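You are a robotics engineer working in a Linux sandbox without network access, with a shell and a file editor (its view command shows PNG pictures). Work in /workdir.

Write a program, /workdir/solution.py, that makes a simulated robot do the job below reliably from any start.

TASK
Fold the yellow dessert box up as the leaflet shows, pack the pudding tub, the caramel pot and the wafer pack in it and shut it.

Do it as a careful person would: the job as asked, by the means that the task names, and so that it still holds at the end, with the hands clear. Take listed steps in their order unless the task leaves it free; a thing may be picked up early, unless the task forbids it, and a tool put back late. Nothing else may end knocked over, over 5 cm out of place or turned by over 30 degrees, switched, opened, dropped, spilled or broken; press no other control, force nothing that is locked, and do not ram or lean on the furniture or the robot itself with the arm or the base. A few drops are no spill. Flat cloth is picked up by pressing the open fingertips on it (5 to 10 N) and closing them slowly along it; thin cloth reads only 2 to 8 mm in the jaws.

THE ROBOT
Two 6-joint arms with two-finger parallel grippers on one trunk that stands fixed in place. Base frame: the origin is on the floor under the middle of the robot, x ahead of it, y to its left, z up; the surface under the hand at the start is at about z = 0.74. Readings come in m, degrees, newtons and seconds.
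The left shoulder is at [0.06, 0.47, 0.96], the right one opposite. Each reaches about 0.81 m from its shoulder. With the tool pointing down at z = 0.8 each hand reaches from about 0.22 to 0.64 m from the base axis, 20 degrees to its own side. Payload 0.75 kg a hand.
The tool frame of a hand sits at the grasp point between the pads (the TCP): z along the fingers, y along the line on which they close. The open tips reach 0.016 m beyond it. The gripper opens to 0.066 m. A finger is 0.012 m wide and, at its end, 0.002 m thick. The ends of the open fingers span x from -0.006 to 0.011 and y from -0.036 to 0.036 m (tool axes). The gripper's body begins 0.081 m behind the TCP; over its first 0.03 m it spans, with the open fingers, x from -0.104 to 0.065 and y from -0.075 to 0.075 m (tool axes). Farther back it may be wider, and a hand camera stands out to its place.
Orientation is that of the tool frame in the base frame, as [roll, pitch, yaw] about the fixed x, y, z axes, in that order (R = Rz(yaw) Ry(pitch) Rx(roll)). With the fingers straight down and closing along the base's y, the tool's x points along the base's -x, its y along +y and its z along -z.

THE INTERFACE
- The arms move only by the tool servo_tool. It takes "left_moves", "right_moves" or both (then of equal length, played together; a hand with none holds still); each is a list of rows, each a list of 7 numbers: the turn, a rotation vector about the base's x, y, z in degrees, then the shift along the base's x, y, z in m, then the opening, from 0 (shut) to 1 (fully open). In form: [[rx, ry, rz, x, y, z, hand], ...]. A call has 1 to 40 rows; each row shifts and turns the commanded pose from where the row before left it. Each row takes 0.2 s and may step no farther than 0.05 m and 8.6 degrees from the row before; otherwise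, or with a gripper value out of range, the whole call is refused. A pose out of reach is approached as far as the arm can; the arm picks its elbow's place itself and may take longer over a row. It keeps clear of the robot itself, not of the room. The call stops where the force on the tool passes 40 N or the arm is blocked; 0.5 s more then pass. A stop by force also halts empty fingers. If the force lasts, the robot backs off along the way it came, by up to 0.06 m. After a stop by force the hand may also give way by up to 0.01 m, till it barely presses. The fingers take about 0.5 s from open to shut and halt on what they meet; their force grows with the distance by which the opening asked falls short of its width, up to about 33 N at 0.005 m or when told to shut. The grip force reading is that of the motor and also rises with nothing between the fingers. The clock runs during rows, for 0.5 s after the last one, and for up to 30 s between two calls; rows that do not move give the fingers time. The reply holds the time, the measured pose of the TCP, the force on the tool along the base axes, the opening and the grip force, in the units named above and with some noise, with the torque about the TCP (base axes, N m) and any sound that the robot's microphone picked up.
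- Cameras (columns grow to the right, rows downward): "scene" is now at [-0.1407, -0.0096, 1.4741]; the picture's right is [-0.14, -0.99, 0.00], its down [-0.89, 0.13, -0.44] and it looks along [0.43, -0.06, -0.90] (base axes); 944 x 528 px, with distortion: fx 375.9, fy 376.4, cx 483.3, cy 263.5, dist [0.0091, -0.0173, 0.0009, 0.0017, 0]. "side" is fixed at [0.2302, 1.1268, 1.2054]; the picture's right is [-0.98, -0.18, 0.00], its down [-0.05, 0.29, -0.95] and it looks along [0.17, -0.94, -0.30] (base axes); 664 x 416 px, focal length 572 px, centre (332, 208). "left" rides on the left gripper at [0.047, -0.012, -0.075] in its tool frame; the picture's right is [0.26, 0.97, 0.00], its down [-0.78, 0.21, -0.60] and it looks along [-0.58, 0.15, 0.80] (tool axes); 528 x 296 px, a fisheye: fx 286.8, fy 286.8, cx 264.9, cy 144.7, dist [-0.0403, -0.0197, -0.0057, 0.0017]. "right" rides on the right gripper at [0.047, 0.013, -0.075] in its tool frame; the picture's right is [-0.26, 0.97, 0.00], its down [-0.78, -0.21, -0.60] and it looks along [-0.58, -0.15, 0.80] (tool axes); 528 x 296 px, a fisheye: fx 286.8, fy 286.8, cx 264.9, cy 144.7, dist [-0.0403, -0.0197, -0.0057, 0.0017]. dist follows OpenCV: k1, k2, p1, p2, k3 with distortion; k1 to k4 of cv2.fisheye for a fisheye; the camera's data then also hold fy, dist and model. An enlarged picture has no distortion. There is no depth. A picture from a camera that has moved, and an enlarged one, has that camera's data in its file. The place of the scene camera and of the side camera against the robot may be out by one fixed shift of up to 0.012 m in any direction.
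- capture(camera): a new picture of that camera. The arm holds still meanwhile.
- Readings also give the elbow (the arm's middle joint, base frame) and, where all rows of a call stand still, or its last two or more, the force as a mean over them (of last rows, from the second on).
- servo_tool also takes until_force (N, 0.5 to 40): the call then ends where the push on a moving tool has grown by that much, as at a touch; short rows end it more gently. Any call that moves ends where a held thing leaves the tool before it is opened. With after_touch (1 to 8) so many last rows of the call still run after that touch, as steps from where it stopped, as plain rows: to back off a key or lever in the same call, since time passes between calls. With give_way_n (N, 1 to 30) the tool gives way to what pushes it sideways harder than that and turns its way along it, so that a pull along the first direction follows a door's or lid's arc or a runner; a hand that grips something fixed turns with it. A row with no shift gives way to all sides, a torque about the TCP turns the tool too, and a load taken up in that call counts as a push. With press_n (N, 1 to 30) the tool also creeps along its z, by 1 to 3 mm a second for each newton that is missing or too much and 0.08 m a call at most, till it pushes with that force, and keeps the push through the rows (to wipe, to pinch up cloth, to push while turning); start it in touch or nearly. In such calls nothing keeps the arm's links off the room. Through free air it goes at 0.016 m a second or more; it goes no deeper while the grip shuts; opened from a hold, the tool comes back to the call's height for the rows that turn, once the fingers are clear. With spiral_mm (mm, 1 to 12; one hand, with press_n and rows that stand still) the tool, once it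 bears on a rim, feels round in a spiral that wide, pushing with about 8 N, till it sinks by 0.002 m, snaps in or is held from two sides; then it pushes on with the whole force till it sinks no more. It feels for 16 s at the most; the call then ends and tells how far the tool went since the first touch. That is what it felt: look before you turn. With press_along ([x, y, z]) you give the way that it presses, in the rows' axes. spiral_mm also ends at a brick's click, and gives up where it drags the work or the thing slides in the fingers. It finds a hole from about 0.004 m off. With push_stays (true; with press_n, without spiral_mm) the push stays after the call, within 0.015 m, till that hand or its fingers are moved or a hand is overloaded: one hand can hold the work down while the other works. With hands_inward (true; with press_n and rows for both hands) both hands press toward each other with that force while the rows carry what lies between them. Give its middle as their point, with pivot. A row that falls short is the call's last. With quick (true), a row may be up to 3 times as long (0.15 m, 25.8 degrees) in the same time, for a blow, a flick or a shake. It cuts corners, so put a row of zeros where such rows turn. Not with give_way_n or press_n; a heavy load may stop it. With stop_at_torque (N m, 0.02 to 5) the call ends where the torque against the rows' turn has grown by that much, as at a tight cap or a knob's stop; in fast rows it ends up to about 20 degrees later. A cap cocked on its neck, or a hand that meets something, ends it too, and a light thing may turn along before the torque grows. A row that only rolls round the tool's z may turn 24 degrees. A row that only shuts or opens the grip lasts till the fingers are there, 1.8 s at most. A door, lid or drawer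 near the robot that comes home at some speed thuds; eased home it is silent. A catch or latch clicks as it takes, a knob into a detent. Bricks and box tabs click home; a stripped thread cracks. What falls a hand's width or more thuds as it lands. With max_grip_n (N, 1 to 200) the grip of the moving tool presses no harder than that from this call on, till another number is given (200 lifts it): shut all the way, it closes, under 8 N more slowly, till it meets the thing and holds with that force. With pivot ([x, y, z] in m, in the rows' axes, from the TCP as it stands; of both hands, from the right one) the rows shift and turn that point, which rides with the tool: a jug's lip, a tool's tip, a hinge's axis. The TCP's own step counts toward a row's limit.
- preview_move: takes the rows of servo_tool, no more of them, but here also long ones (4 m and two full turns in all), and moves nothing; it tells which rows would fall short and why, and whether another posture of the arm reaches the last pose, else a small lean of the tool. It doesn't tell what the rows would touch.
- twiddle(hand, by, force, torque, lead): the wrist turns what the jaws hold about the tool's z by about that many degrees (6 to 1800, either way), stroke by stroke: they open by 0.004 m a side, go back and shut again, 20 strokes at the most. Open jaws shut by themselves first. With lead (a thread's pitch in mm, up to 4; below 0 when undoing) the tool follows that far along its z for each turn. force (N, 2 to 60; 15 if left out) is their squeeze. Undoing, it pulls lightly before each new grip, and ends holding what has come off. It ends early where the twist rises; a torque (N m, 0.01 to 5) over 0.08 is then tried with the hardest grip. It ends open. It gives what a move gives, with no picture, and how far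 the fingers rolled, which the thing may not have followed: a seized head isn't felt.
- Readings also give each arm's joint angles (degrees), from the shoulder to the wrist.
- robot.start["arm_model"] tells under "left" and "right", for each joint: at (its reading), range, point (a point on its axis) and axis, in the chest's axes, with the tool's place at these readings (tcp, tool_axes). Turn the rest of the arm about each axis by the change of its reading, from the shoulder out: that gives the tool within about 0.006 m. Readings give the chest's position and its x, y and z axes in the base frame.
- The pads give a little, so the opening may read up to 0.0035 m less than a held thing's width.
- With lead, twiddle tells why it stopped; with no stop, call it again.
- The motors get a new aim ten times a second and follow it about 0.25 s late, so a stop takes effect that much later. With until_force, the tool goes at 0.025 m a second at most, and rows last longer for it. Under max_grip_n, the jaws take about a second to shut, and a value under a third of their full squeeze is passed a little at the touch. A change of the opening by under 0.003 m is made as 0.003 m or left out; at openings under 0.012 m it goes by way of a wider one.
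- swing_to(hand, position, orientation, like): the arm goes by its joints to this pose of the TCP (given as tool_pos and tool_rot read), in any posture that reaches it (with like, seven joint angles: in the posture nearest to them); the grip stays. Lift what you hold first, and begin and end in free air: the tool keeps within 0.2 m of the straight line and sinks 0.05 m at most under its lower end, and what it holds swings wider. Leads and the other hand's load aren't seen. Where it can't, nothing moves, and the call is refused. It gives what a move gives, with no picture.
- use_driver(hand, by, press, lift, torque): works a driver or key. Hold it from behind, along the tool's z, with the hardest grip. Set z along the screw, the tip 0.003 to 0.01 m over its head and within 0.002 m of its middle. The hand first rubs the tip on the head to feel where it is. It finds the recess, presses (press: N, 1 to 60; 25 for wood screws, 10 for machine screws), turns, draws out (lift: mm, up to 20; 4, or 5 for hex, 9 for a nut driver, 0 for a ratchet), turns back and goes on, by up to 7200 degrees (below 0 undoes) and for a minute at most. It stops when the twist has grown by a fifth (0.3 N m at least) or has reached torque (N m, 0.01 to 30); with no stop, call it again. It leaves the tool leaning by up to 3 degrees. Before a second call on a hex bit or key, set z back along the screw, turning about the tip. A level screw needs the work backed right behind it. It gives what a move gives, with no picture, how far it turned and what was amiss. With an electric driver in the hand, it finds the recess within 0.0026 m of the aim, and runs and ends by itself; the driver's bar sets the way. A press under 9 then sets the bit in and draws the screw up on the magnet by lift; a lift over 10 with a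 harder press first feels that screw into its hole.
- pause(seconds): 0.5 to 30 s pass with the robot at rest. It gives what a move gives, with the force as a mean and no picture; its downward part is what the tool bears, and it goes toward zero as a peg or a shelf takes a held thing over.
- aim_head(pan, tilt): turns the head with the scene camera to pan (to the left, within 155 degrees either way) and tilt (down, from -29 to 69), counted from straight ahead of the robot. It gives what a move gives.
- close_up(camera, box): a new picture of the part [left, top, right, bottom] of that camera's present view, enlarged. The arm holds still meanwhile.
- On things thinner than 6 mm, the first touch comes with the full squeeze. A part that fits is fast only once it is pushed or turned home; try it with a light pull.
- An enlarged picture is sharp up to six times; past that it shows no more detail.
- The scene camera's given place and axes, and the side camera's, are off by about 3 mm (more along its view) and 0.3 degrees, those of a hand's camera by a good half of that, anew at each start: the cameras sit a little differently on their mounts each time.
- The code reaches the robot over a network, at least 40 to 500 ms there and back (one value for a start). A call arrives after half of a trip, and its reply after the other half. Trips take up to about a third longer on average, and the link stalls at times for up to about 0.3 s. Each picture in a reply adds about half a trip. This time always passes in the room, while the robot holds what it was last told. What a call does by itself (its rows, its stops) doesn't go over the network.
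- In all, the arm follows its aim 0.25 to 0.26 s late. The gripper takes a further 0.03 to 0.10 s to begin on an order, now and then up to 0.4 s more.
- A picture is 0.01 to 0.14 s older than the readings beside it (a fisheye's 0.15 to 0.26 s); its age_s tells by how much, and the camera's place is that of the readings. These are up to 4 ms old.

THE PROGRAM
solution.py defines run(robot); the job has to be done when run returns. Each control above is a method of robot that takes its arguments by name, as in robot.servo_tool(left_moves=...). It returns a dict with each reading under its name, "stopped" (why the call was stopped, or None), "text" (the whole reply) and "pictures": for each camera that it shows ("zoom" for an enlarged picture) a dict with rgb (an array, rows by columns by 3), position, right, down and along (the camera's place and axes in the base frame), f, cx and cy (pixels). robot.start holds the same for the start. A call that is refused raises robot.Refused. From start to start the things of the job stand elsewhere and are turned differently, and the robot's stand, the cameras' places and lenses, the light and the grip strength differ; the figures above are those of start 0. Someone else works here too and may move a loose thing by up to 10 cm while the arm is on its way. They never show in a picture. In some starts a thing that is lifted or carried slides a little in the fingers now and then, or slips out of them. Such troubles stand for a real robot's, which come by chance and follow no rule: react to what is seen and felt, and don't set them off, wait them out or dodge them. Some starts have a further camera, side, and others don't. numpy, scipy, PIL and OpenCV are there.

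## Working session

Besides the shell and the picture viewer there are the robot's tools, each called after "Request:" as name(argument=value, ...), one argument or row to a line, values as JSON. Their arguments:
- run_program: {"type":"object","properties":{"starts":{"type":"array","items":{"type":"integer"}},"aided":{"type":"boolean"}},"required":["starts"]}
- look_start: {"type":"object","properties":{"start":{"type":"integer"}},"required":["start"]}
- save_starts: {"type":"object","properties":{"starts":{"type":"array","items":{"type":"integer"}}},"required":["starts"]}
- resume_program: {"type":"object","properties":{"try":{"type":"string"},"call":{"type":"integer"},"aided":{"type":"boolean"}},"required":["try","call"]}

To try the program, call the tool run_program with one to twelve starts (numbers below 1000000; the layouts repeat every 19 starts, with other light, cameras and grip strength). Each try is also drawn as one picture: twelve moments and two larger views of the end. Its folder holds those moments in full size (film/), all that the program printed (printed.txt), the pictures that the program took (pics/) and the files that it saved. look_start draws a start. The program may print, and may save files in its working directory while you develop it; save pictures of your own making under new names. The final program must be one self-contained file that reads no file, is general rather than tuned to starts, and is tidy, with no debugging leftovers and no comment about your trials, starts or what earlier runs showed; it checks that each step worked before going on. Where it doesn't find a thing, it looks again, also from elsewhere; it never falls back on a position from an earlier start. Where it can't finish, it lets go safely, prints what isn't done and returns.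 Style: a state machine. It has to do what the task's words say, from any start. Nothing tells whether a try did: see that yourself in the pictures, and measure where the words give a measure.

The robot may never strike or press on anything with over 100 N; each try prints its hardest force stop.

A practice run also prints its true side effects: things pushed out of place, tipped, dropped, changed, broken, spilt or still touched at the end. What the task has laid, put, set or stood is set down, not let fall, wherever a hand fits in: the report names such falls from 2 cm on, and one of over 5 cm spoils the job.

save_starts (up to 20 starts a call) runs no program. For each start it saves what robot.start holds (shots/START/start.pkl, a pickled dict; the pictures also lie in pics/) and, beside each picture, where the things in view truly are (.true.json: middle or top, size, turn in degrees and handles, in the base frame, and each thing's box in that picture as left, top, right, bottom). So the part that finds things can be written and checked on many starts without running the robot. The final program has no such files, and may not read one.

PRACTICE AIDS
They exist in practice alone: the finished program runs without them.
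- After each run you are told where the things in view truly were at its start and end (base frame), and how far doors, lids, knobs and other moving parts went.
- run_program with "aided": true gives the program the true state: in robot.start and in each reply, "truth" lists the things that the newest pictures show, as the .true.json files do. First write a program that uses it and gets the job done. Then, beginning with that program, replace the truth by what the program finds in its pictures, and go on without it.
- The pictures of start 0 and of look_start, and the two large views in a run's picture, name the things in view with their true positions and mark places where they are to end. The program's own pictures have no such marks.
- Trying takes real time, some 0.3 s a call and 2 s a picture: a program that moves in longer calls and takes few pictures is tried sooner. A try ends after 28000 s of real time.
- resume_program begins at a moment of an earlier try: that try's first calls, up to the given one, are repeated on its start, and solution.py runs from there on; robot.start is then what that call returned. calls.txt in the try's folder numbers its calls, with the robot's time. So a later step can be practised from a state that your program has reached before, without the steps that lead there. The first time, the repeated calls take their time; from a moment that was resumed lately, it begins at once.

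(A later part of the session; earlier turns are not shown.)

```bash
cd /workdir/dev; cat vision.py eyes.py e31.py
```

```text
class View:
    """One picture with its lens and pose."""

    def __init__(self, picture):
        self.rgb = np.asarray(picture['rgb'], np.float32)
        self.p = np.array(picture['position'], float)
        self.R = Rot.from_matrix(np.array([picture['right'], picture['down'], picture['along']], float).T).as_matrix()
        self.f = np.array([picture['f'], picture.get('fy', picture['f'])], float)
        self.centre = np.array([picture['cx'], picture['cy']], float) - 0.5
        self.dist, self.fisheye = picture.get('dist'), picture.get('model') == 'fisheye'
        self.size = np.array(self.rgb.shape[1::-1])

    def moved(self, p, R):
        other = copy.copy(self)
        other.p, other.R = p, R
        return other

    def nudged(self, change):
        return self.moved(self.p + change[:3], exp_rot(change[3:]) @ self.R)

    def project(self, points):
        Q = (np.asarray(points) - self.p) @ self.R
        if self.fisheye:
            r = np.hypot(Q[..., :1], Q[..., 1:2]) + 1e-12
            t = np.minimum(np.arctan2(r, Q[..., 2:]), 1.3)
            xy = Q[..., :2] * t * np.polyval([*self.dist[::-1], 1], t * t) / r
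        else:
            xy = Q[..., :2] / np.maximum(Q[..., 2:], 1e-3)
            if self.dist is not None:
                k1, k2, p1, p2, k3 = self.dist
                s = np.minimum((xy * xy).sum(-1, keepdims=True), 2.5)
                xy = xy * (1 + s * (k1 + s * (k2 + s * k3)) + 2 * xy @ [[p2], [p1]]) + s * [p2, p1]
        return xy * self.f + self.centre

    def sees(self, pixels, margin=3):
        return ((pixels >= margin) & (pixels <= self.size - 1 - margin)).all(-1)

    def across(self, points, out, along):
        """The pixels of points on edges, and the directions in the picture that cross the edges outward."""
        pixels = self.project(points)
        normal = (self.project(points + 0.001 * along) - pixels)[:, ::-1] * [1, -1]
        normal *= np.sign(((self.project(points + 0.001 * out) - pixels) * normal).sum(1, keepdims=True))
        return pixels, normal / (np.linalg.norm(normal, axis=1, keepdims=True) + 1e-12)


def sample(image, pixels):
    """The values of an image between its pixels."""
    flat = np.float32(pixels).reshape(-1, 2)
    rows = np.resize(flat, (len(flat) // 1000 + 1, 1000, 2))
    values = cv2.remap(image, rows, None, cv2.INTER_LINEAR, borderMode=cv2.BORDER_REPLICATE)
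    return values.reshape(-1, *image.shape[2:])[:len(flat)].reshape(pixels.shape[:-1] + image.shape[2:])


def yellowness(rgb):
    return np.minimum(rgb[..., 0], 1.3 * rgb[..., 1]) - rgb[..., 2]


def is_card(rgb):
    return yellowness(rgb) > 0.45 * rgb[..., 0] + 6


def level_grid(x, y, z):
    return np.stack(np.broadcast_arrays(x[:, None], y[None], z), -1)


def find_blank(view):
    """The flat blank that best fits the yellow in a picture, or None."""
    x, y, cell = np.arange(0.1, 0.85, 0.004), np.arange(-0.75, 0.65, 0.004), 0.004
    pixels = view.project(level_grid(x, y, BOARD_TOP))
    seen = np.float32(is_card(sample(view.rgb, pixels)) & view.sees(pixels))
    seen, span, best = np.pad(seen, 40), np.arange(-80, 81) * cell, (0, None)
    for yaw in range(-180, 180, 3):
        shape = np.float32(panel_at(level_grid(span, span, 0) @ turn(Z, yaw)) >= 0)
        fit = cv2.matchTemplate(seen, 2 * shape - cv2.dilate(shape, np.ones((9, 9))), cv2.TM_CCORR) / shape.sum()
        i, j = np.unravel_index(fit.argmax(), fit.shape)
        best = max(best, (fit[i, j], Box(x[0] + (i + 40) * cell, y[0] + (j + 40) * cell, yaw)), key=lambda b: b[0])
    return best[1] if best[0] > 0.7 else None


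def outline_edges(view, points, out, reach):
    """Where the picture turns from card to something bright, near each point of an outline."""
    pixels, normal = view.across(points, out, cross(Z, out))
    steps = np.arange(-reach - 3, reach + 3.1, 0.5)
    line = pixels[:, None] + steps[:, None] * normal[:, None]
    yellow, beyond = yellowness(sample(view.rgb, line)), sample(view.rgb, line + 4 * normal[:, None]).max(2)[:, 6:-6]
    inside, drop, slope = yellow[:, 2:-10], yellow[:, 2:-10] - yellow[:, 10:-2], yellow[:, 4:-8] - yellow[:, 8:-4]
    strength = slope * ((drop > 0.55 * inside) & (drop > 30) & (beyond > 0.6 * inside) & view.sees(line[:, 6:-6]))
    i, j = np.arange(len(points)), strength.argmax(1)
    good = (strength[i, j] > 0) & (j > 0) & (j < strength.shape[1] - 1)
    a, b, c = (slope[i, np.clip(j + k, 0, slope.shape[1] - 1)] for k in (-1, 0, 1))
    offset = steps[6 + j] + 0.25 * np.clip((a - c) / np.minimum(a - 2 * b + c, -1e-6), -1, 1)
    return good, (pixels + offset[:, None] * normal)[good], normal[good]


def sight(view, box, reaches):
    """The pose from which the flat blank looks as in a picture, and the weights of that pose's six parts; or None."""
    points, out = box.outline()
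    change, scale = np.zeros(6), np.repeat([0.01, 0.06], 3)
    for reach in reaches:
        good, found, normal = outline_edges(view.nudged(change), points, out, reach)
        if good.sum() < 50:
            return None
        fit = least_squares(lambda c: np.r_[((view.nudged(c).project(points[good]) - found) * normal).sum(1), c / scale * reach / 6],
                            change, loss='cauchy', f_scale=max(0.4, reach / 6), x_scale=scale, xtol=1e-4, ftol=1e-4)
        change = fit.x
    if np.sum(np.abs(fit.fun) < 0.8) < max(50, 0.6 * good.sum()):
        return None
    spread = 0.3 * np.linalg.inv(fit.jac.T @ fit.jac) + np.diag(np.repeat([0.0002, 0.0005], 3) ** 2)
    return view.nudged(change), np.linalg.cholesky(np.linalg.inv(spread)).T


HAND_SPREAD = np.r_[np.radians([1.2, 0.8, 0.8, 3, 2.5, 3]), [0.002] * 3, np.radians([0.25] * 3)]
SCENE_SPREAD = np.r_[[0.008] * 3, np.radians([0.3] * 3)]


def hand_view(arm, view, errors):
    """A hand camera's picture with its true pose, given the errors of the six joints and of the mount."""
    R = view.R @ arm.mount[1].T
    q = arm.chain.solve(view.p - R @ arm.mount[0], R, view.joints)[0]
    p, R = arm.chain.pose(q + errors[:6])
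    return view.moved(p + R @ (arm.mount[0] + errors[6:9]), R @ exp_rot(errors[9:]) @ arm.mount[1])


def calibrate(box, scene, shots):
    """Where the blank lies, the scene camera's error and each arm's errors, from pictures of the flat blank."""
    arms, parts = list(shots), np.cumsum([3, 6, 12])
    spread = np.r_[0.03, 0.03, 0.1, SCENE_SPREAD, HAND_SPREAD, HAND_SPREAD]
    pictures = [(None, scene)] + [(k, view) for k, arm in enumerate(arms) for view in shots[arm]]
    origin, x = box.at(0, 0), np.zeros(len(spread))

    def posed(k, view, x):
        """The picture with its pose against the blank as first guessed."""
        shift, scene_error, *errors = np.split(x * spread, parts)
        view, back = view.nudged(scene_error) if k is None else hand_view(arms[k], view, errors[k]), exp_rot(-shift[2] * Z)
        return view.moved(origin + back @ (view.p - origin - shift * [1, 1, 0]), back @ view.R)

    def misfit(k, view, seen, weights, x):
        view = posed(k, view, x)
        return weights @ np.r_[view.p - seen.p, log_rot(view.R @ seen.R.T)]

    for reaches in (40, 28, 18, 10, 5, 3, 3), (12, 6, 4, 3, 3):
        sights = [(k, view, *found) for k, view in pictures if (found := sight(posed(k, view, x), box, reaches))]
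        for softness in 300, 30, 10, 5, 5:
            H, g, errors = np.eye(len(x)), x.copy(), []
            for one in sights:
                e, J = misfit(*one, x), np.zeros((6, len(x)))
                for i in [0, 1, 2, *(range(3, 9) if one[0] is None else 9 + 12 * one[0] + np.arange(12))]:
                    J[:, i] = (misfit(*one, x + 0.01 * np.eye(len(x))[i]) - e) / 0.01
                weight = 1 / (1 + e @ e / softness ** 2)
                H, g, errors = H + weight * J.T @ J, g + weight * J.T @ e, errors + [np.sqrt(e @ e)]
            x = x - np.linalg.solve(H, g)
    agreeing = [one[0] for one, e in zip(sights, errors) if e < 8]
    calibrate.log = [(one[0], round(e, 1)) for one, e in zip(sights, errors)], np.linalg.inv(H) * np.outer(spread, spread)
    if None not in agreeing or min(agreeing.count(0), agreeing.count(1)) < 4:
        raise Setback('the pictures of the blank do not agree')
    shift, scene_error, *errors = np.split(x * spread, parts)
    return Box(box.x + shift[0], box.y + shift[1], box.yaw + np.degrees(shift[2])), scene_error, dict(zip(arms, errors))


def viewpoints(arm, box, view, count=8):
    """Poses, unlike each other, from which a hand's camera sees much of the blank."""
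    points, side, found = box.outline()[0], arm.side, []
    for yaw, (towards, lean), v in itertools.product(range(0, 360, 30), ((Z, 0), (side * Y, 22), (side * Y, 45), (-X, 25), (side * Y - X, 35)),
                                                     (90, -10, -120)):
        R = leaning(turn(Z, yaw) @ Y, towards, lean)
        axes = R @ arm.mount[1]
        gaze = unit(axes[:, 2] - 0.2 * axes[:, 1])
        eye = box.at(0, v) - 0.25 * gaze
        p = eye - R @ arm.mount[0]
        wrist = p - 0.216 * R[:, 2]
        if p[2] < BOARD_TOP + 0.085 or min(p[0], wrist[0]) < 0.27 or max(p[0], wrist[0]) > box.x + 0.1:
            continue
        if arm.chain.slack(p, R) > 0.015 and view.sees(view.moved(eye, axes).project(points)).sum() > 110:
            q, miss = arm.chain.posture(p, R)
            if miss < 1e-4 and abs(q[3]) < 1.5 and 0.4 < q[4] < 2.1 and abs(q[5]) < 2.9:
                found.append((q, dict(p=p, R=R)))
    chosen = found[:1]
    while len(chosen) < min(count, len(found)):
        chosen.append(max(found, key=lambda f: min(np.linalg.norm((f[0] - c[0]) * [2, 2, 2, 2, 2, 0.7]) for c in chosen)))
    return [pose for _, pose in sorted(chosen, key=lambda c: c[0][5])]


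class Eyes(Rig):
    """The robot with what it knows of the things in front of it."""

    def __init__(self, robot):
        super().__init__(robot)
        self.scene, self.scene_error = None, np.zeros(6)
        self.box, self.board, self.things = None, None, {}

    def picture(self, camera):
        return View(self.call('capture', camera=camera)['pictures'][camera])

    def aim_head(self, pan, tilt):
        self.call('aim_head', pan=pan, tilt=tilt)
        self.scene = self.picture('scene')

    def close_up(self, points):
        """An enlarged picture from the scene camera that shows all these points."""
        pixels = self.scene.nudged(self.scene_error).project(points)
        frame = np.r_[np.maximum(pixels.min(0) - 5, 0), np.minimum(pixels.max(0) + 5, self.scene.size)]
        return View(self.call('close_up', camera='scene', box=frame.tolist())['pictures']['zoom']).nudged(self.scene_error)

    def shoot(self, arm):
        """Pictures of the flat blank from a hand's camera."""
        views = []
        for pose in viewpoints(arm, self.box, View(self.robot.start['pictures'][arm.name])):
            self.go(arm, pose, wait=6)
            views.append(self.picture(arm.name))
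            views[-1].joints = self.joints(arm) - arm.offset
        return views
import pickle
def run(robot):
    b=Eyes(robot); L={}
    def park(a): b.go(a,dict(p=np.array([0.32,a.side*0.45,0.95]),R=leaning(-a.side*X)))
    def pack(v): return dict(v.__dict__,rgb=v.rgb.astype(np.uint8))
    park(b.left); park(b.right); b.aim_head(0,54); L['wide']=pack(b.scene); b.box=find_blank(b.scene)
    L['scene']=pack(b.close_up(b.box.outline()[0]))
    x,y=b.box.x,b.box.y
    L['things']=pack(b.close_up(np.array([[x+i*.19,y+j,z] for i in(-1,1) for j in(.14,.5) for z in(.74,.8)])))
    for a in b.left,b.right:
        L[a.name]=[pack(v) for v in b.shoot(a)]; park(a)
    L['after']=pack(b.close_up(b.box.outline()[0]))
    pickle.dump(({k:v for k,v in robot.start.items()},b.box.__dict__,L),open('cal.pkl','wb')); print(len(L['left']),len(L['right']))
```

```bash
cd /workdir/dev; cat act.py
```

```text
def hold(b, arm, u, v, lean=28, towards=None, closing=None, force=20, gap=0.0, height=3):
    """Press the blank on the board."""
    box = b.box
    P = box.at(u, v, height)
    side = 1 if arm is b.left else -1
    towards = box.along(*towards) if towards else unit((arm.chain.points[0] - P) * [1, 1, 0])
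    R = leaning(box.along(*(closing or (-side, 0))), towards, lean)
    b.go(arm, at(P + 0.015 * Z, R, gap=gap))
    b.settle(arm, within=0.003)
    b.move(arm, at(P, R, step=0.008), dict(force=-force * Z))


def release(b, arm):
    b.move(arm, dict(force=0 * Z, rows=2), dict(p=arm.p + 0.03 * Z))


def park(b, arm):
    side = 1 if arm is b.left else -1
    b.go(arm, dict(p=np.array([0.38, side * 0.3, 0.9]), R=leaning(-side * X)))


def drag(b, x, y):
    arm, box = b.right, b.box
    way = np.array([x - box.x, y - box.y, 0])
    P, R = box.at(0, -10, 3), leaning(box.along(1, 0), box.along(0, -1), 15)
    b.go(arm, at(P + 0.015 * Z, R, gap=0.06))
    b.settle(arm, within=0.003)
    pull = 2.0 * unit(way) - 6 * Z
    b.move(arm, at(P, R, step=0.008), dict(force=-6 * Z), dict(force=pull),
           at(P + way, turn(Z, -box.yaw) @ R, step=0.012), wait=2)
    release(b, arm)
    b.box = Box(x, y, 0, box.bends)


def hook_pose(arm, out, place, tilt, lean, gap=FULL_GAP):
    """Tool axes, and the lowest corner of the outer pad, for hooking an edge that faces out."""
    across = np.cross(Z, out)
    across *= np.sign(across @ (arm.chain.points[0] - place))
    R = turn(np.cross(Z, out), tilt) @ leaning(np.cross(Z, across), across, lean)
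    if abs(arm.chain.posture(place, R)[0][5]) > np.radians(171):
        R = R @ turn(Z, 180)
    return R, tip(np.sign(R[:, 1] @ out), gap) + [0.004 * np.sign(-R[2, 0]) * min(lean / 10, 1), 0, 0]


def scoop(b, arm, panel, edge, top, tilt=12, lean=10, push=3.0, moment=0.1, pace=8, under=0.012, watch=None, back=False, reach=None, gap=FULL_GAP, hooked=None, press=0, ease=0):
    """Hook a panel's edge and swing it up about its crease; the edge is a point in the world."""
    box = b.box
    parent, crease, out, _ = PANELS[panel]
    out = box.along(*out)
    C = box.at(*crease, 1.5)
    axis = np.cross(out, Z)
    C = C + axis * ((edge - C) @ axis)
    length, start = np.linalg.norm(edge - C), np.degrees(np.arctan2((edge - C)[2], (edge - C) @ out))
    if start > 90:
        out, start = -out, 180 - start
    R, local = hook_pose(arm, out, edge, tilt, lean, gap)
    floor = BOARD_TOP - under
    E = np.r_[edge[:2], max(edge[2] - 0.012, floor)]
    depth = edge[2] - E[2]
    b.go(arm, at(edge + 0.012 * out + 0.012 * Z, R, local, gap=gap))
    b.settle(arm, within=0.0015)
    way = [at(E + 0.008 * out, R, local, step=0.008, force=-2 * Z), at(E, R, local, force=-Z - push * out, rows=3), dict(rows=1)]
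    arc = []
    for t in np.linspace(start, top, int((top - start) / pace) + 2)[1:]:
        c, s = np.cos(np.radians(t)), np.sin(np.radians(t))
        radial, normal = c * out + s * Z, c * Z - s * out
        r = length - np.interp(t, [60, 90], [0, length - (reach or length - 0.012)])
        force = -np.interp(t, [0, 30, 60], [push, push, 0]) * radial + moment / r * min((t - start) / 15, 1) * normal
        arc.append(at(C + r * radial - np.interp(t, [60, 90], [depth, 0]) * Z - np.interp(t, [60, 90], [0, 0.0015]) * normal, R, local, force=force, rows=1))
    if press:
        arc.append(dict(force=press * normal))
    if hooked:
        b.move(arm, *way)
        hooked()
        way = []
    b.move(arm, *way, *arc, wait=2)
    if watch: watch()
    if back:
        b.move(arm, *arc[-2::-1], at(E, R, local, force=-out), at(E + 0.012 * out, R, local, force=0 * Z), dict(p=E - R @ local + 0.015 * out + 0.04 * Z))
    else:
        if press:
            b.move(arm, dict(force=normal), *arc[-3:-8:-1])
        if ease:
            b.move(arm, *[dict(w, force=w['force'] / 2) for w in arc[:int(len(arc) * ease / top):-1]])
        b.move(arm, dict(p=arm.p + 0.012 * out + (0.03 * Z if top > 90 else 0), force=0 * Z, rows=3), dict(p=arm.p + 0.045 * Z + 0.03 * out))
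    b.box.bends[panel] = 0.6 * (top - 15)


def fold_ear(b, arm, ear, lean=15, watch=None):
    """Sweep an ear round with the outer finger, held low, till it lies near its side."""
    box, s, out = b.box, ear[1], PANELS[ear][2][1]
    R = leaning(box.along(-out, 0), box.along(0, out), lean)
    outer = np.sign(R[:, 1] @ box.along(s, 0))

    def finger(u, v, gap, fu=0, fv=0, height=10, **more):
        return at(box.at(s * u, out * v, height), R, tip(outer, gap / 1000), gap=gap / 1000, force=box.along(s * fu, out * fv), **more)

    v = 104 if out > 0 else 101
    b.go(arm, finger(138, v, 66, height=60))
    b.settle(arm, within=0.003)
    b.move(arm, finger(138, v, 66), finger(94, v, 50, -1), finger(76, v - 3, 44, -1.2), finger(62, 90, 44, -0.8, -0.8),
           finger(54, 70, 44, 0, -1), step=0.01)
    if watch: watch()
    b.move(arm, finger(55, 48, 36, 0.5, -1), finger(64, 35, 20, 1, -0.7), finger(75, 31, 10, 1.3, -0.5), step=0.008, wait=2)
    if watch: watch()
    b.move(arm, finger(58, 36, 10, height=25, rows=3), finger(52, 50, 10, height=80, rows=3))
    b.box.bends[ear] = 80


def grip_side(b, arm):
    """Take the near side by its faces, and stand it nearly upright."""
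    box = b.box
    R = leaning(box.along(1, 0), box.along(0, -1), 23)
    b.go(arm, at(box.at(-96, -25, 65), R, gap=0.05))
    b.move(arm, at(box.at(-94, -22, 20), R, step=0.015), at(box.at(-91.5, -22, 20), R, gap=0, rows=4), wait=2)


def roll_front(b, arm, holder, watch=None, pinch=0.007, U=12):
    """Stand the front wall up, roll the inner wall over the ears and pinch its tabs home."""
    box = b.box

    def finger(v, height, gap, fv=0, fz=0, lean=0, up=0, **more):
        R = leaning(box.along(0, 1), box.along(0, 1), lean)
        local = tip(-1, gap / 1000) - np.array([0, 0.4 * up + 2 * (up > 0), up]) / 1000
        return at(box.at(U, v, height), R, local, gap=gap / 1000, force=box.along(0, fv, fz), **more)

    start = box.bends['front']
    c, s = np.cos(np.radians(start)), np.sin(np.radians(start))
    b.go(arm, finger(66.6 + 101 * c + 15, 101 * s, 0, lean=28, up=12), height=0.13)
    way = []
    for t in np.linspace(start, 90, 9):
        c, s = np.cos(np.radians(t)), np.sin(np.radians(t))
        push = np.interp(t, [30, 70], [1.5, 0])
        way.append(finger(66.6 + 101 * c + 1.5 * s, 101 * s, np.interp(t, [45, 90], [0, 60]), -push * c - 0.5 * s, 0.5 * c - push * s,
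                          np.interp(t, [50, 90], [28, 12]), 12, rows=1 if way else 3))
    b.move(arm, *way)
    if watch: watch()
    way = []
    for t, gap, lean in zip(np.radians([20, 35, 50, 65, 80, 95]), (66, 66, 66, 62, 56, 51), (14, 14, 14, 14, 14, 14)):
        way.append(finger(62 - 40 * np.sin(t) + 3 * np.cos(t), 50 + 40 * np.cos(t) + 3 * np.sin(t), gap, -2.5 * np.cos(t), -2.5 * np.sin(t), lean, rows=2))
    b.move(arm, *way[:3])
    if watch: watch()
    b.move(arm, *way[3:])
    if watch: watch()
    b.move(arm, finger(25, 36, 46, 0, -2.5, 13, rows=2), finger(31, 24, 39, 0, -2, 10, rows=2), finger(39, 19, 29, 0, -1, 6, rows=2),
           finger(39, 3.5, 30, 0, -8, rows=5), wait=2)
    if watch: watch()
    b.move(arm, finger(39, 5, 30, rows=2), finger(54, 5, 14, rows=4), finger(63.3, 5, 0, rows=4), wait=5)
    if watch: watch()
    b.move(arm, finger(48, 8, 30, rows=3), finger(48, 70, 30))
    b.box.bends.update({'front': 90, 'rim': 90, 'inner': 90, ('side', NEAR): 90, ('side', FAR): 90, ('front ear', NEAR): 90, ('front ear', FAR): 90})


def raise_front(b, arm, holder, watch=None, U=0):
    """Tilt the blank by its near side, hook the front edge, and swing the front wall up."""
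    box, held = b.box, holder.p
    b.move(holder, dict(p=held + box.along(0.003, 0, 0.04), step=0.008, force=box.along(0, 0.7)))

    def lower():
        if watch: watch()
        b.move(holder, dict(p=held, step=0.008, force=box.along(0, 1.5)), dict(force=box.along(0, 1, -15)))
        if watch: watch()

    scoop(b, arm, 'front', box.at(U, 168, 1.5 + (91.5 - U) * 0.21), 100, tilt=15, lean=0, push=2.2, under=-0.002, hooked=lower, watch=watch, pace=6)


def press_rim(b, arm, lean=20, force=15, u=0):
    """Press on the top of the front wall with both fingertips."""
    box = b.box
    R = leaning(box.along(-1, 0), box.along(0, 1), lean)
    local = tip() + [0.004 * np.sign(-R[2, 0]), 0, 0]
    b.go(arm, at(box.at(u, 62, 70), R, local, gap=0.06))
    b.settle(arm, within=0.0015)
    b.move(arm, at(box.at(u, 62, 51), R, local, step=0.008), dict(force=-force * Z), wait=2)


def raise_back(b, arm, holder, watch=None):
    """Tip the tray by its front wall, hook the far end of the lid, and swing the back wall up."""
    box = b.box
    R = leaning(box.along(0, 1), box.along(-1, 0), 20)
    grip = at(box.at(-15, 63.3, 22), R)
    b.go(holder, at(box.at(-28, 63.3, 65), R, gap=0.04))
    b.move(holder, dict(grip, step=0.015), dict(gap=0, rows=3), wait=2)
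    edge, T = box.at(0, 68, 0), turn(box.along(-1, 0), 7)
    b.move(holder, dict(p=edge + T @ (grip['p'] - edge), R=T @ R, rows=4))

    def lower():
        if watch: watch()
        b.move(holder, dict(grip, rows=4), dict(force=-12 * Z))
        if watch: watch()

    scoop(b, arm, 'back', box.at(15, -275, 26), 96, tilt=15, lean=0, push=1.8, under=-0.002, hooked=lower, watch=watch, pace=4, ease=44, gap=0.05)


def wing_jaws(box, s, roll, out, v, gap, flip=1, slant=0, **more):
    """The waypoint with the fingers along a wing's crease, rolled round it and so far out from it."""
    c, n = np.cos(np.radians(roll)), np.sin(np.radians(roll))
    R = frame(box.along(s * c * slant, 1, n * slant, 'lid'), flip * box.along(-s * n, 0, c, 'lid'))
    return at(box.on('lid', s * (87.1 + out * c), v, out * n), R, gap=gap / 1000, **more)


def turn_wing(b, arm, s, watch=None):
    """Turn a wing up by its faces; the lid is bent forward meanwhile, so that it stays steep."""
    box = b.box
    b.go(arm, wing_jaws(box, s, 0, 24, -250, 60), height=0.2)
    b.move(arm, dict(rows=2), wing_jaws(box, s, 0, 23, -200, 60, step=0.015), dict(gap=0, rows=3), wait=2)
    if watch: watch()
    shapes = [box.bent({'lid': lid}) for lid in np.linspace(box.bends['lid'], 44, 18)]
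    b.move(arm, *[wing_jaws(shape, s, roll, 23, -200, 0, rows=1) for shape, roll in zip(shapes, np.linspace(0, 112, 18))], wait=2)
    if watch: watch()
    b.move(arm, wing_jaws(shapes[-1], s, 95, 28, -200, 50, rows=4), wing_jaws(shapes[-1], s, 95, 40, -290, 50))
    b.box.bends.update({('wing', s): 55, 'lid': 20})


def pinch_wing(b, arm, s, watch=None):
    """Take wing and lid from outside, and pinch the fold flat."""
    box = b.box

    def jaws(roll, *place, **more):
        return wing_jaws(box, s, roll, *place, -s, 0.34 * (180 - roll) / 60, **more)

    b.go(arm, jaws(120, -18, -305, 66), height=0.2)
    b.move(arm, dict(rows=2), jaws(120, -18, -260, 66), dict(rows=2), jaws(120, -14, -190, 66), step=0.012, wait=1)
    way = [jaws(180 - half, 33 * np.cos(np.radians(half)) - 12 + half / 9, -190, 66 * np.sin(np.radians(half)), rows=2) for half in np.linspace(60, 0, 11)]
    b.move(arm, *way[:5], wait=1)
    if watch: watch()
    b.move(arm, *way[5:], wait=3)
    if watch: watch()
    b.move(arm, jaws(160, 18, -190, 28, rows=3), jaws(135, 5, -190, 66, rows=4), jaws(135, -5, -300, 66), step=0.02)
    b.box.bends['wing', s] = 95


def fold_flap(b, arm, watch=None, top=112):
    """Take the flap by its faces and bend it square, lowering the lid meanwhile."""
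    box = b.box.bent({'flap': 0})

    def hand(v, gap, t=0, **more):
        shape = box.bent({k: box.bends[k] + t * (end - box.bends[k]) for k, end in (('back', 16), ('lid', 16), ('flap', top))})
        R = frame(shape.along(0, 1, 0, 'flap'), shape.along(0, 0, 1, 'flap'))
        return at(shape.on('flap', 0, v), R, gap=gap / 1000, **more)

    b.go(arm, hand(-300, 60), height=0.2)
    b.move(arm, hand(-252, 60, step=0.015), dict(gap=0, rows=3), wait=2)
    if watch: watch()
    b.move(arm, *[hand(-252, 0, t, rows=1) for t in np.linspace(0, 1, 27)[1:]], wait=2)
    if watch: watch()
    b.move(arm, dict(gap=FULL_GAP, rows=4), dict(p=arm.p - 0.05 * arm.R[:, 2]), step=0.015)
    b.move(arm, dict(p=box.at(0, -230, 190), R=leaning(box.along(0, 1))))
    b.box.bends['flap'] = 60


def slide(b, arm, x, y):
    """Slide the tray, which the hand is pressing down, to a place, and set it straight."""
    box, goal = b.box, Box(x, y, 0, b.box.bends)
    T = turn(Z, -box.yaw)
    p = goal.at(0, 0) + T @ (arm.p - box.at(0, 0))
    pull = 2.0 * unit(p - arm.p) - 6 * Z
    b.move(arm, dict(force=-6 * Z), dict(force=pull), dict(p=p, R=T @ arm.R, step=0.008), dict(force=-5 * Z), wait=2)
    b.box = goal


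GRIP_HEIGHT = 0.009


def take(b, arm, foot, R, grip=5):
    """Take a thing by its sides; foot is the middle of its underside."""
    b.go(arm, at(foot + 0.055 * Z, R, gap=FULL_GAP))
    b.settle(arm)
    b.move(arm, at(foot + GRIP_HEIGHT * Z, R), step=0.012)
    b.settle(arm, within=0.002)
    b.move(arm, dict(gap=0, rows=1), wait=4, max_grip_n=grip)


def put(b, arm, foot, R, width, over=0.065, watch=None):
    """Carry the thing low, lift it over the front wall and set it down."""
    up = GRIP_HEIGHT * Z
    here = arm.p + arm.R @ tip()
    high = np.r_[here[:2], BOARD_TOP + over] + up
    slipped = b.move(arm, at(high, arm.R, step=0.015), at(np.r_[foot[:2], high[2]], R), step=0.025)
    b.settle(arm)
    if watch: watch()
    slipped |= b.move(arm, at(foot + up - 0.001 * Z, R), step=0.01, wait=1)
    b.settle(arm, within=0.002, tries=2)
    if watch: watch()
    b.move(arm, dict(gap=width + 0.009, rows=1), dict(rows=4), dict(p=arm.p - 0.03 * R[:, 2], step=0.012))
    b.move(arm, dict(p=arm.p - 0.045 * R[:, 2]), max_grip_n=200)
    return slipped


def straddle(box, lid, fv=0, fz=0, **more):
    """The waypoint with one fingertip behind the back wall and the other on the lid."""
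    shape = box.bent({'back': 90, 'lid': lid})
    heel, crease, up = box.at(0, -68.3, 28), shape.on('lid', 0, -114.7, -1.5), shape.along(0, -1, 0, 'lid')
    k = (crease - heel) @ up
    toe = crease + up * (np.sqrt(k * k + FULL_GAP ** 2 - (crease - heel) @ (crease - heel)) - k)
    return at(heel, frame(np.cross(toe - heel, box.along(1, 0)), toe - heel), tip(-1), gap=FULL_GAP, force=box.along(0, fv, fz), **more)


def raise_lid(b, arm, watch=None):
    """Push the lid up and half over, and end astride of its crease."""
    box = b.box

    def finger(back, lid, v, w, lean, push=0, shift=(0, 0, 0), **more):
        shape = box.bent({'back': back, 'lid': lid})
        R = leaning(box.along(0, 1), box.along(0, -1), lean)
        return at(shape.on('lid', 0, v, w) + box.along(*shift) / 1000, R, tip(1), gap=FULL_GAP, force=push * shape.along(0, 0, 1, 'lid'), **more)

    back, lid = box.bends['back'], box.bends['lid']
    b.go(arm, finger(back, lid, -238, 0, 35, shift=(0, -55, 70)), height=0.18)
    way = [finger(back, lid, -238, 0, 35, shift=(0, -35, 10)), finger(back, lid, -238, 0, 35, shift=(0, -16, -12))]
    for t in np.linspace(0, 1, 9):
        shape = back + t * (90 - back), lid + t * (28 - lid)
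        way.append(finger(*shape, -224 + 30 * t * t, -3 - 8 * max(np.cos(np.radians(sum(shape))), 0), 35 + 8 * t, t))
    b.move(arm, *way, finger(90, 28, -160, -3, 48, 1), step=0.012)
    if watch: watch()
    b.move(arm, straddle(box, 48, 1.3, -1.4), step=0.006, wait=1)
    b.box.bends.update(back=90, lid=48)


def tuck(b, arm, holder, watch=None):
    """Bend the flap under with both fingertips, and lower it behind the front wall."""
    box = b.box
    lid, flap = box.bends['lid'], box.bends['flap']

    def finger(lid, flap, w=-1.5, push=0, lean=32, **more):
        shape = box.bent({'lid': lid, 'flap': flap})
        P = shape.on('flap', 0, -264, w)
        force = push * unit(shape.on('lid', 0, -114.7) - P) - 0.15 * push * Z
        return at(P, leaning(box.along(-1, 0), box.along(0, 1), lean), tip() - [0.005, 0, 0], gap=0.05, force=force, **more)

    b.go(arm, finger(lid, flap, -25), height=0.1)
    b.settle(arm, holder, within=0.0015)
    if watch: watch()
    b.move(arm, finger(lid, flap, step=0.008), wait=1)
    if watch: watch()
    for l, f, push in (52, flap + 8, 1.5), (56, flap + 22, 2.5), (59, 98, 3), (63, 113, 3.3), (70, 113, 3.3), (75.5, 111, 3.2):
        b.play({arm: arm.aims([finger(l, f, push=push, rows=4)]), holder: holder.aims([straddle(box, l - 3, 0.95 * push, 0, rows=4)])}, wait=1)
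        b.settle(arm, holder, within=0.002, tries=2)
        if watch: watch()
    b.move(holder, straddle(box, 76, 4, -4, rows=3))
    if watch: watch()
    arm.trim, holder.trim = np.zeros(6), np.zeros(6)
    b.play({arm: arm.aims([dict(p=arm.p + box.along(0, 0.025, 0.004), force=0 * Z, rows=5)]), holder: holder.aims([straddle(box, 78, 0.5, -5, rows=5)])}, wait=1)
    if watch: watch()
    b.move(holder, straddle(box, 88, 0, -7, rows=5), wait=2)
    if watch: watch()
```

```bash
cd /workdir/dev; cat an19.py; echo ------; cat dbg_v1.py; echo -----; cat go.sh; echo ----; cat fake.py; ls ../runs/052_start0 ../runs/052_start0/pics | head -60; nproc; free -g
```

```text
import pickle,json,time
exec(''.join(open(f).read() for f in('core.py','model.py','vision.py'))); np.set_printoptions(precision=2,suppress=True,linewidth=200)
OFF={0:([-0.18,-0.3,0.32,1.16,-0.77,0.81],[-0.97,-0.28,0.17,2.24,0.86,-0.39]),6:([.78,.4,-.97,-2.85,2.09,-2.71],[.75,0,-.18,-3.42,.51,2.05]),3:([.75,-.07,.26,-2.03,-.59,1.47],[.76,.26,-.2,-1.47,-.08,1.27])}
for s in(0,3,6):
    st,log=pickle.load(open(f'/workdir/runs/016_start{s}/cal.pkl','rb')); arms={h:Arm(st,h) for h in('left','right')}
    T={t['name']:t for t in json.load(open(f'/workdir/shots/{s}/pics/000_scene.true.json'))['things']}['yellow dessert box']
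    t=time.time(); box=find_blank(View(dict(log)['scene']['pictures']['scene'])); print(s,box.__dict__,T['centre'],T['yaw'],time.time()-t)
    for sel in slice(0,8),slice(8,16),slice(0,22):
        shots={}
        for h,a in arms.items():
            shots[a]=[View(r['pictures'][h]) for k,r in log if k==h][sel]
            for v,r in zip(shots[a],[r for k,r in log if k==h][sel]): R=v.R@a.mount[1].T; v.joints,m=a.chain.solve(v.p-R@a.mount[0],R,a.chain.home,200); (m>1e-4 or v.joints[4]<.2) and sel.stop>20 and print('odd',h,round(m,4),np.degrees(v.joints))
        t=time.time()
        try: b,se,er=calibrate(box,View(dict(log)['zoom']['pictures']['zoom']),shots)
        except Setback: print('FAIL',np.array([e for k,e in calibrate.log[0]])); continue
        print('  box',np.array([b.x*1000,b.y*1000,b.yaw]),'scene',se[:3]*1000,np.degrees(se[3:]),'t',round(time.time()-t,1),np.array([e for k,e in calibrate.log[0]]).round(1))
        for (a,e),o in zip(er.items(),OFF[s]): print('     ',np.degrees(e[:6])-o,e[6:9]*1000)
------
import pickle, copy, os
from scipy.spatial import cKDTree
np.set_printoptions(precision=4, suppress=True, linewidth=200)
OFF={0:([-0.18,-0.3,0.32,1.16,-0.77,0.81],[-0.97,-0.28,0.17,2.24,0.86,-0.39]),6:([.78,.4,-.97,-2.85,2.09,-2.71],[.75,0,-.18,-3.42,.51,2.05]),3:([.75,-.07,.26,-2.03,-.59,1.47],[.76,.26,-.2,-1.47,-.08,1.27])}
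WHERE={0:(.397,-.026),3:(.445,-.038),6:(.497,-.063)}
DRY=bool(os.environ.get('DRYRUN'))
def truth(r): return {t['name'].replace('yellow dessert box ',''):t for t in r.get('truth',[])}
SH={'right side':'Sn','left side':'Sf','right front ear':'FEn','left front ear':'FEf','right back ear':'BEn','left back ear':'BEf','front wall':'F','wall top':'T','inner wall':'I','back wall':'B','lid':'L','lid flap':'Fl','right lid wing':'Wn','left lid wing':'Wf'}
PN={'Sn':('side',-1),'Sf':('side',1),'FEn':('front ear',-1),'FEf':('front ear',1),'BEn':('back ear',-1),'BEf':('back ear',1),'F':'front','T':'rim','I':'inner','B':'back','L':'lid','Fl':'flap','Wn':('wing',-1),'Wf':('wing',1)}
def _grid(x,y,z,h=0.006):
    g=np.stack(np.meshgrid(*[np.linspace(a,b,int((b-a)/h)+2) for a,b in(x,y,z)],indexing='ij'),-1); m=np.ones(g.shape[:3],bool); m[1:-1,1:-1,1:-1]=0; return g[m]
BODY=np.vstack([_grid(*b) for b in(((-.03,.035),(-.075,.075),(-.102,-.081)),((-.03,.03),(-.03,.03),(-.24,-.1)),((-.104,-.03),(-.024,.024),(-.15,-.095)),((.035,.065),(-.03,.03),(-.1,-.066)))])
def fingers(gap,d0=0):
    P=[]
    for d in np.arange(d0,0.097,0.005):
        w=0.0055+min(d*.34,.0215)-.007*(d>.072); t=0.002+min(d*.37,.019)
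        for x in np.linspace(-w,w,5):
            for y in(0,t/2,t): P+=[(0.0025+x,s*(gap/2+y),0.016-d) for s in(1,-1)]
    return np.array(P)
def cloud(arm,q,gap,d0=0):
    p,R,pts,_=arm.chain.links(q); fa=[]
    for a,b in((pts[2],pts[4]),):
        d=unit(b-a); e=unit(np.cross(d,Z)); f=np.cross(d,e)
        fa+=[a+(b-a)*t+0.032*(np.cos(k)*e+np.sin(k)*f) for t in np.linspace(0,1.08,30) for k in np.arange(12)*np.pi/6]
    return np.vstack([BODY@R.T+p,fa]),fingers(gap,d0)@R.T+p
_PC={}
def boxcloud(box):
    out=[];nm=[]
    for k,(_,_,_,poly) in PANELS.items():
        if k not in _PC:
            poly=np.array(poly,np.float32); g=_grid(*zip(poly.min(0),poly.max(0)),(0,0.1),4); g=g[g[:,2]==0]; _PC[k]=np.array([p for p in g if cv2.pointPolygonTest(poly,(float(p[0]),float(p[1])),True)>=-.5])/1000
        R,t=box.place(k); out.append(_PC[k]@R.T+t); nm+=[k]*len(_PC[k])
    return np.vstack(out),nm
class Dev(Rig):
    def __init__(s,robot):
        super().__init__(robot); s.n=0; s.T={}; s.box=Box(0,0,0); s.tag=''; s.worst={}
        s.note(robot.start); s.board=(s.box.x,s.box.y)
        for k,w in WHERE.items():
            if np.hypot(w[0]-s.box.x,w[1]-s.box.y)<0.002:
                for a,o in zip((s.left,s.right),OFF[k]): a.offset=np.radians(o); a.restart(a.chain.home+a.offset)
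    def note(s,r):
        T=truth(r); s.T.update(T); s.seen=T
        s.box=s.box.bent({PN[SH[k]]:t['now'] for k,t in T.items() if 'now' in t})
        if 'yellow dessert box' in T:
            b=T['yellow dessert box']; s.box=Box(*b['centre'][:2],(b['yaw']%360)-180,s.box.bends)
        s.mend(T)
    def mend(s,T):
        from scipy.optimize import least_squares
        C={'lid':('lid',0,-176.3),'lid flap':('flap',0,-257.7),'back wall':('back',0,-90.7)}; free=[p for k,p in(('back wall','back'),('lid','lid')) if k not in T]
        got=[(C[k],T[k]['centre']) for k in C if k in T]
        if free and any(c[0]!='back' for c,_ in got) and not DRY:
            x0=np.array([s.box.bends.get(p,0) for p in free],float)
            o=least_squares(lambda x:np.r_[np.ravel([s.box.bent(dict(zip(free,x))).on(*c)-P for c,P in got])*1000,0.01*(x-x0)],x0+1e-3); s.box.bends.update(zip(free,o.x))
            for p,x in zip(free,o.x): T[{'back':'back wall','lid':'lid'}[p]]=dict(now=x)
    def move(s,arm,*way,**k):
        r=super().move(arm,*way,**k)
        if DRY: s.check(arm)
        return r
    def check(s,arm):
        o=s.left if arm is s.right else s.right; O=cKDTree(np.vstack(cloud(o,o.q,o.gap))); bc,nm=boxcloud(s.box); BC=cKDTree(bc)
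        for q,p,R,f,g in arm.path:
            body,fi=cloud(arm,q,g,0.04); al=np.vstack([body,fi,fingers(g)@R.T+p]); d,i=BC.query(np.vstack([body,fi]),distance_upper_bound=0.05); j=d.argmin()
            vals={'hand':O.query(al,distance_upper_bound=0.05)[0].min(),'board':body[:,2].min()-BOARD_TOP-0.015,'deck':np.maximum(al[:,0]-0.19,al[:,2]-0.833).min(),
                  'reach':0.60-np.linalg.norm(p-0.216*R[:,2]-arm.chain.points[1]),'lim':np.degrees(np.minimum(q-arm.chain.limits[:,0],arm.chain.limits[:,1]-q)[[0,1,3,4,5]].min())/1000,'wrist':np.degrees(q[4])/1000-0.015}
            for k in('pudding tub','caramel pot','wafer pack'):
                if k in s.T and k!=getattr(s,'held',''): e=al-s.T[k]['centre']; vals[k[:5]]=np.maximum(np.hypot(e[:,0],e[:,1])-{'p':.027,'c':.02,'w':.04}[k[0]],e[:,2]-0.017).min()
            if d[j]<1: vals[str(nm[i[j]])]=d[j]
            for k,v in vals.items():
                key=(s.tag,arm.name[0],k); s.worst[key]=min(s.worst.get(key,(1,)),(v,'@%d,%d,%d/%d'%(*((p-s.box.at(0,0))*1000),np.degrees(q[5]))))
    def stage(s,tag):
        if DRY:
            w=[f'{a}:{k}={v[0]*1000:.0f}{v[1]}' for (t,a,k),v in s.worst.items() if t==s.tag and v[0]<(0.012 if k in('hand','deck','reach') else 0.005)]
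            if w: print('HIT',s.tag,' '.join(w))
            s.worst={}
        s.tag=tag
    def call(s,tool,**k):
        r=super().call(tool,**k); s.n+=1
        if r.get('pictures'): s.note(r)
        if 'text' in r:
            for l in r['text'].split('\n'):
                if any(w in l for w in('click','thud','crack','sound','heard')): print('  ~',s.n,l[:160])
        d={k:v for k,v in s.__dict__.items() if k not in('robot','pictures','reading','left','right','box')}; d['box']=s.box.__dict__
        with open('snap.pkl','ab') as f: pickle.dump((s.n,d,{a.name:{k:(v.__dict__ if k=='chain' else v) for k,v in a.__dict__.items() if k!='path'} for a in(s.left,s.right)},{k:dict(c,rgb=np.zeros(c['rgb'].shape[:2]+(0,))) for k,c in s.pictures.items()},{k:v for k,v in s.reading.items() if k!='pictures'}),f)
        return r
    @classmethod
    def resume(cls,robot,run,n):
        s=cls.__new__(cls); s.robot=robot
        with open(f'/workdir/runs/{run}/snap.pkl','rb') as f:
            while True:
                m,d,A,s.pictures,s.reading=pickle.load(f)
                if m==n: break
        s.__dict__.update(d); s.box=Box(**d['box'])
        for h,d in A.items():
            a=Arm.__new__(Arm); a.adrift=False; a.__dict__.update(d); a.chain=Chain.__new__(Chain); a.chain.__dict__.update(d['chain']); setattr(s,h,a)
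        return s
    def zoom(s,cam,P,half):
        c=s.pictures[cam]; Q=np.asarray(P)-c['position']; d=Q@c['along']; u=np.array([c['cx']+c['f']*(Q@c['right'])/d,c['cy']+c['f']*(Q@c['down'])/d]); H,W=c['rgb'].shape[:2]; k=c['f']*half/d
        return s.call('close_up',camera=cam,box=[float(u[0]-k),float(u[1]-k*H/W),float(u[0]+k),float(u[1]+k*H/W)])
    def see(s,tag='',arm=None,cam='side',P=None,half=0.19,only=None):
        if DRY: return
        if cam not in s.pictures: cam='scene'
        s.zoom(cam,s.box.at(0,0,30) if P is None else P,half); b=s.seen.get('yellow dessert box')
        t=f'[{s.n}] {s.tag} {tag} '+(f"box {b['centre'][0]:.3f} {b['centre'][1]:.3f} y{s.box.yaw:.0f} t{b['tilt']} " if b else '')+' '.join(f'{SH[k]}={t["now"]:.0f}' for k,t in sorted(s.seen.items()) if 'now' in t and abs(t['now'])>0.9 and (only is None or SH[k] in only.split()))
        if arm is not None: t+=' | '+s.err(arm)
        print(t)
    def where(s,arm,lo,E,out):
        p,R=s.pose(arm); d=p+R@lo-E; return f'({d@out*1000:.1f},{d@np.cross(Z,out)*1000:.1f},{d[2]*1000:.1f})'
    def err(s,arm):
        p,R=s.pose(arm); r=s.reading
        return 'e%s r%s F%s g%.1f/%.0f'%(np.round((p-arm.p)*1000).astype(int),np.round(np.degrees(log_rot(R@arm.R.T))).astype(int),np.round(r[arm.name+'_contact_force']).astype(int),1000*s.gap(arm),r[arm.name+'_grip_force'])
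-----
#!/bin/bash
# go.sh "starts" files... : build + dry run, show only trouble
s=$1; shift; cd /workdir/dev; ./mk.sh core.py model.py dbg.py "$@"; for k in $s; do echo "-- $k"; DRYRUN=1 python fake.py $k $RES 2>&1 | grep -E 'MISS|FAKE|Error|line |HIT' | head -${N:-14}; done
----
"""dry run: python fake.py START [run n]"""
import sys,os,pickle,json,runpy,numpy as np
from scipy.spatial.transform import Rotation as Rot
st=int(sys.argv[1]); os.makedirs('/tmp/fake',exist_ok=True); os.chdir('/tmp/fake')
if os.path.exists('snap.pkl'): os.remove('snap.pkl')
M=runpy.run_path('/workdir/solution.py')
class Refused(Exception): pass
class Fake:
    Refused=Refused
    def __init__(s):
        s.start=pickle.load(open(f'/workdir/shots/{st}/start.pkl','rb')); T={}
        for c in('scene','side','left','right'):
            T.update({t['name']:t for t in json.load(open(f'/workdir/shots/{st}/pics/000_{c}.true.json'))['things']})
        s.start['truth']=list(T.values()); s.r=dict(s.start); s.ch={h:M['Chain'](s.start,h) for h in('left','right')}
        s.q={h:c.home.copy() for h,c in s.ch.items()}; s.cmd={h:c.pose(c.home+c.give(c.home,np.zeros(3))) for h,c in s.ch.items()}; s.t=0
        if len(sys.argv)>2:
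            b=M['Dev'].resume(None,sys.argv[2],int(sys.argv[3]))
            for a in(b.left,b.right): s.q[a.name]=a.q-a.offset; s.cmd[a.name]=a.told
            s.start['truth']=list(b.T.values()); s.r['truth']=s.start['truth']
    def put(s,h):
        c=s.ch[h]; s.q[h],e=c.solve(*s.cmd[h],s.q[h]); q=s.q[h]-c.give(s.q[h],np.zeros(3)); p,R=c.pose(q)
        s.r.update({h+'_tool_pos':p.tolist(),h+'_tool_rot':Rot.from_matrix(R).as_euler('xyz',degrees=True).tolist(),h+'_joint angles':np.insert(np.degrees(q),2,0).tolist()}); return e
    def rep(s,**k): return dict(s.r,**dict(dict(pictures={},text='',stopped=None),**k))
    def swing_to(s,hand,position,orientation,like):
        s.q[hand]=np.radians(np.delete(like,2)); s.cmd[hand]=(np.array(position),Rot.from_euler('xyz',orientation,degrees=True).as_matrix()); s.put(hand); return s.rep()
    def servo_tool(s,**k):
        for h in('left','right'):
            for r in k.get(h+'_moves',[]):
                m=3 if k.get('quick') else 1; assert np.linalg.norm(r[:3])<8.6*m and np.linalg.norm(r[3:6])<0.05*m and 0<=r[6]<=1,r
                p,R=s.cmd[h]; s.cmd[h]=(p+r[3:6],Rot.from_rotvec(r[:3],degrees=True).as_matrix()@R); e=s.put(h); s.r[h+'_opening']=r[6]*.066
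                if e>0.002: print('FAKE: reach',h,round(e,4),np.round(np.degrees(s.q[h])))
        return s.rep()
    def close_up(s,camera,box): return dict(pictures={'zoom':s.start['pictures']['scene']},text='',stopped=None)
    def capture(s,camera): return dict(pictures={camera:s.start['pictures'][camera]},text='',stopped=None)
    def pause(s,seconds): return s.rep()
    def aim_head(s,pan,tilt): return s.rep()
M['run'](Fake())
../runs/052_start0:
cal.pkl
calls.txt
film
film.png
pics
printed.txt
solution.py

../runs/052_start0/pics:
000_left.json
000_left.png
000_right.json
000_right.png
000_scene.json
000_scene.png
000_side.json
000_side.png
005_scene.json
005_scene.png
006_zoom.json
006_zoom.png
007_zoom.json
007_zoom.png
010_left.json
010_left.png
012_left.json
012_left.png
015_left.json
015_left.png
017_left.json
017_left.png
020_left.json
020_left.png
022_left.json
022_left.png
025_left.json
025_left.png
027_left.json
027_left.png
032_right.json
032_right.png
034_right.json
034_right.png
037_right.json
037_right.png
039_right.json
039_right.png
042_right.json
042_right.png
044_right.json
044_right.png
047_right.json
047_right.png
049_right.json
049_right.png
052_zoom.json
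052_zoom.png
2
               total        used        free      shared  buff/cache   available
Mem:               3           0           3           0           0           3
Swap:              0           0           0
```

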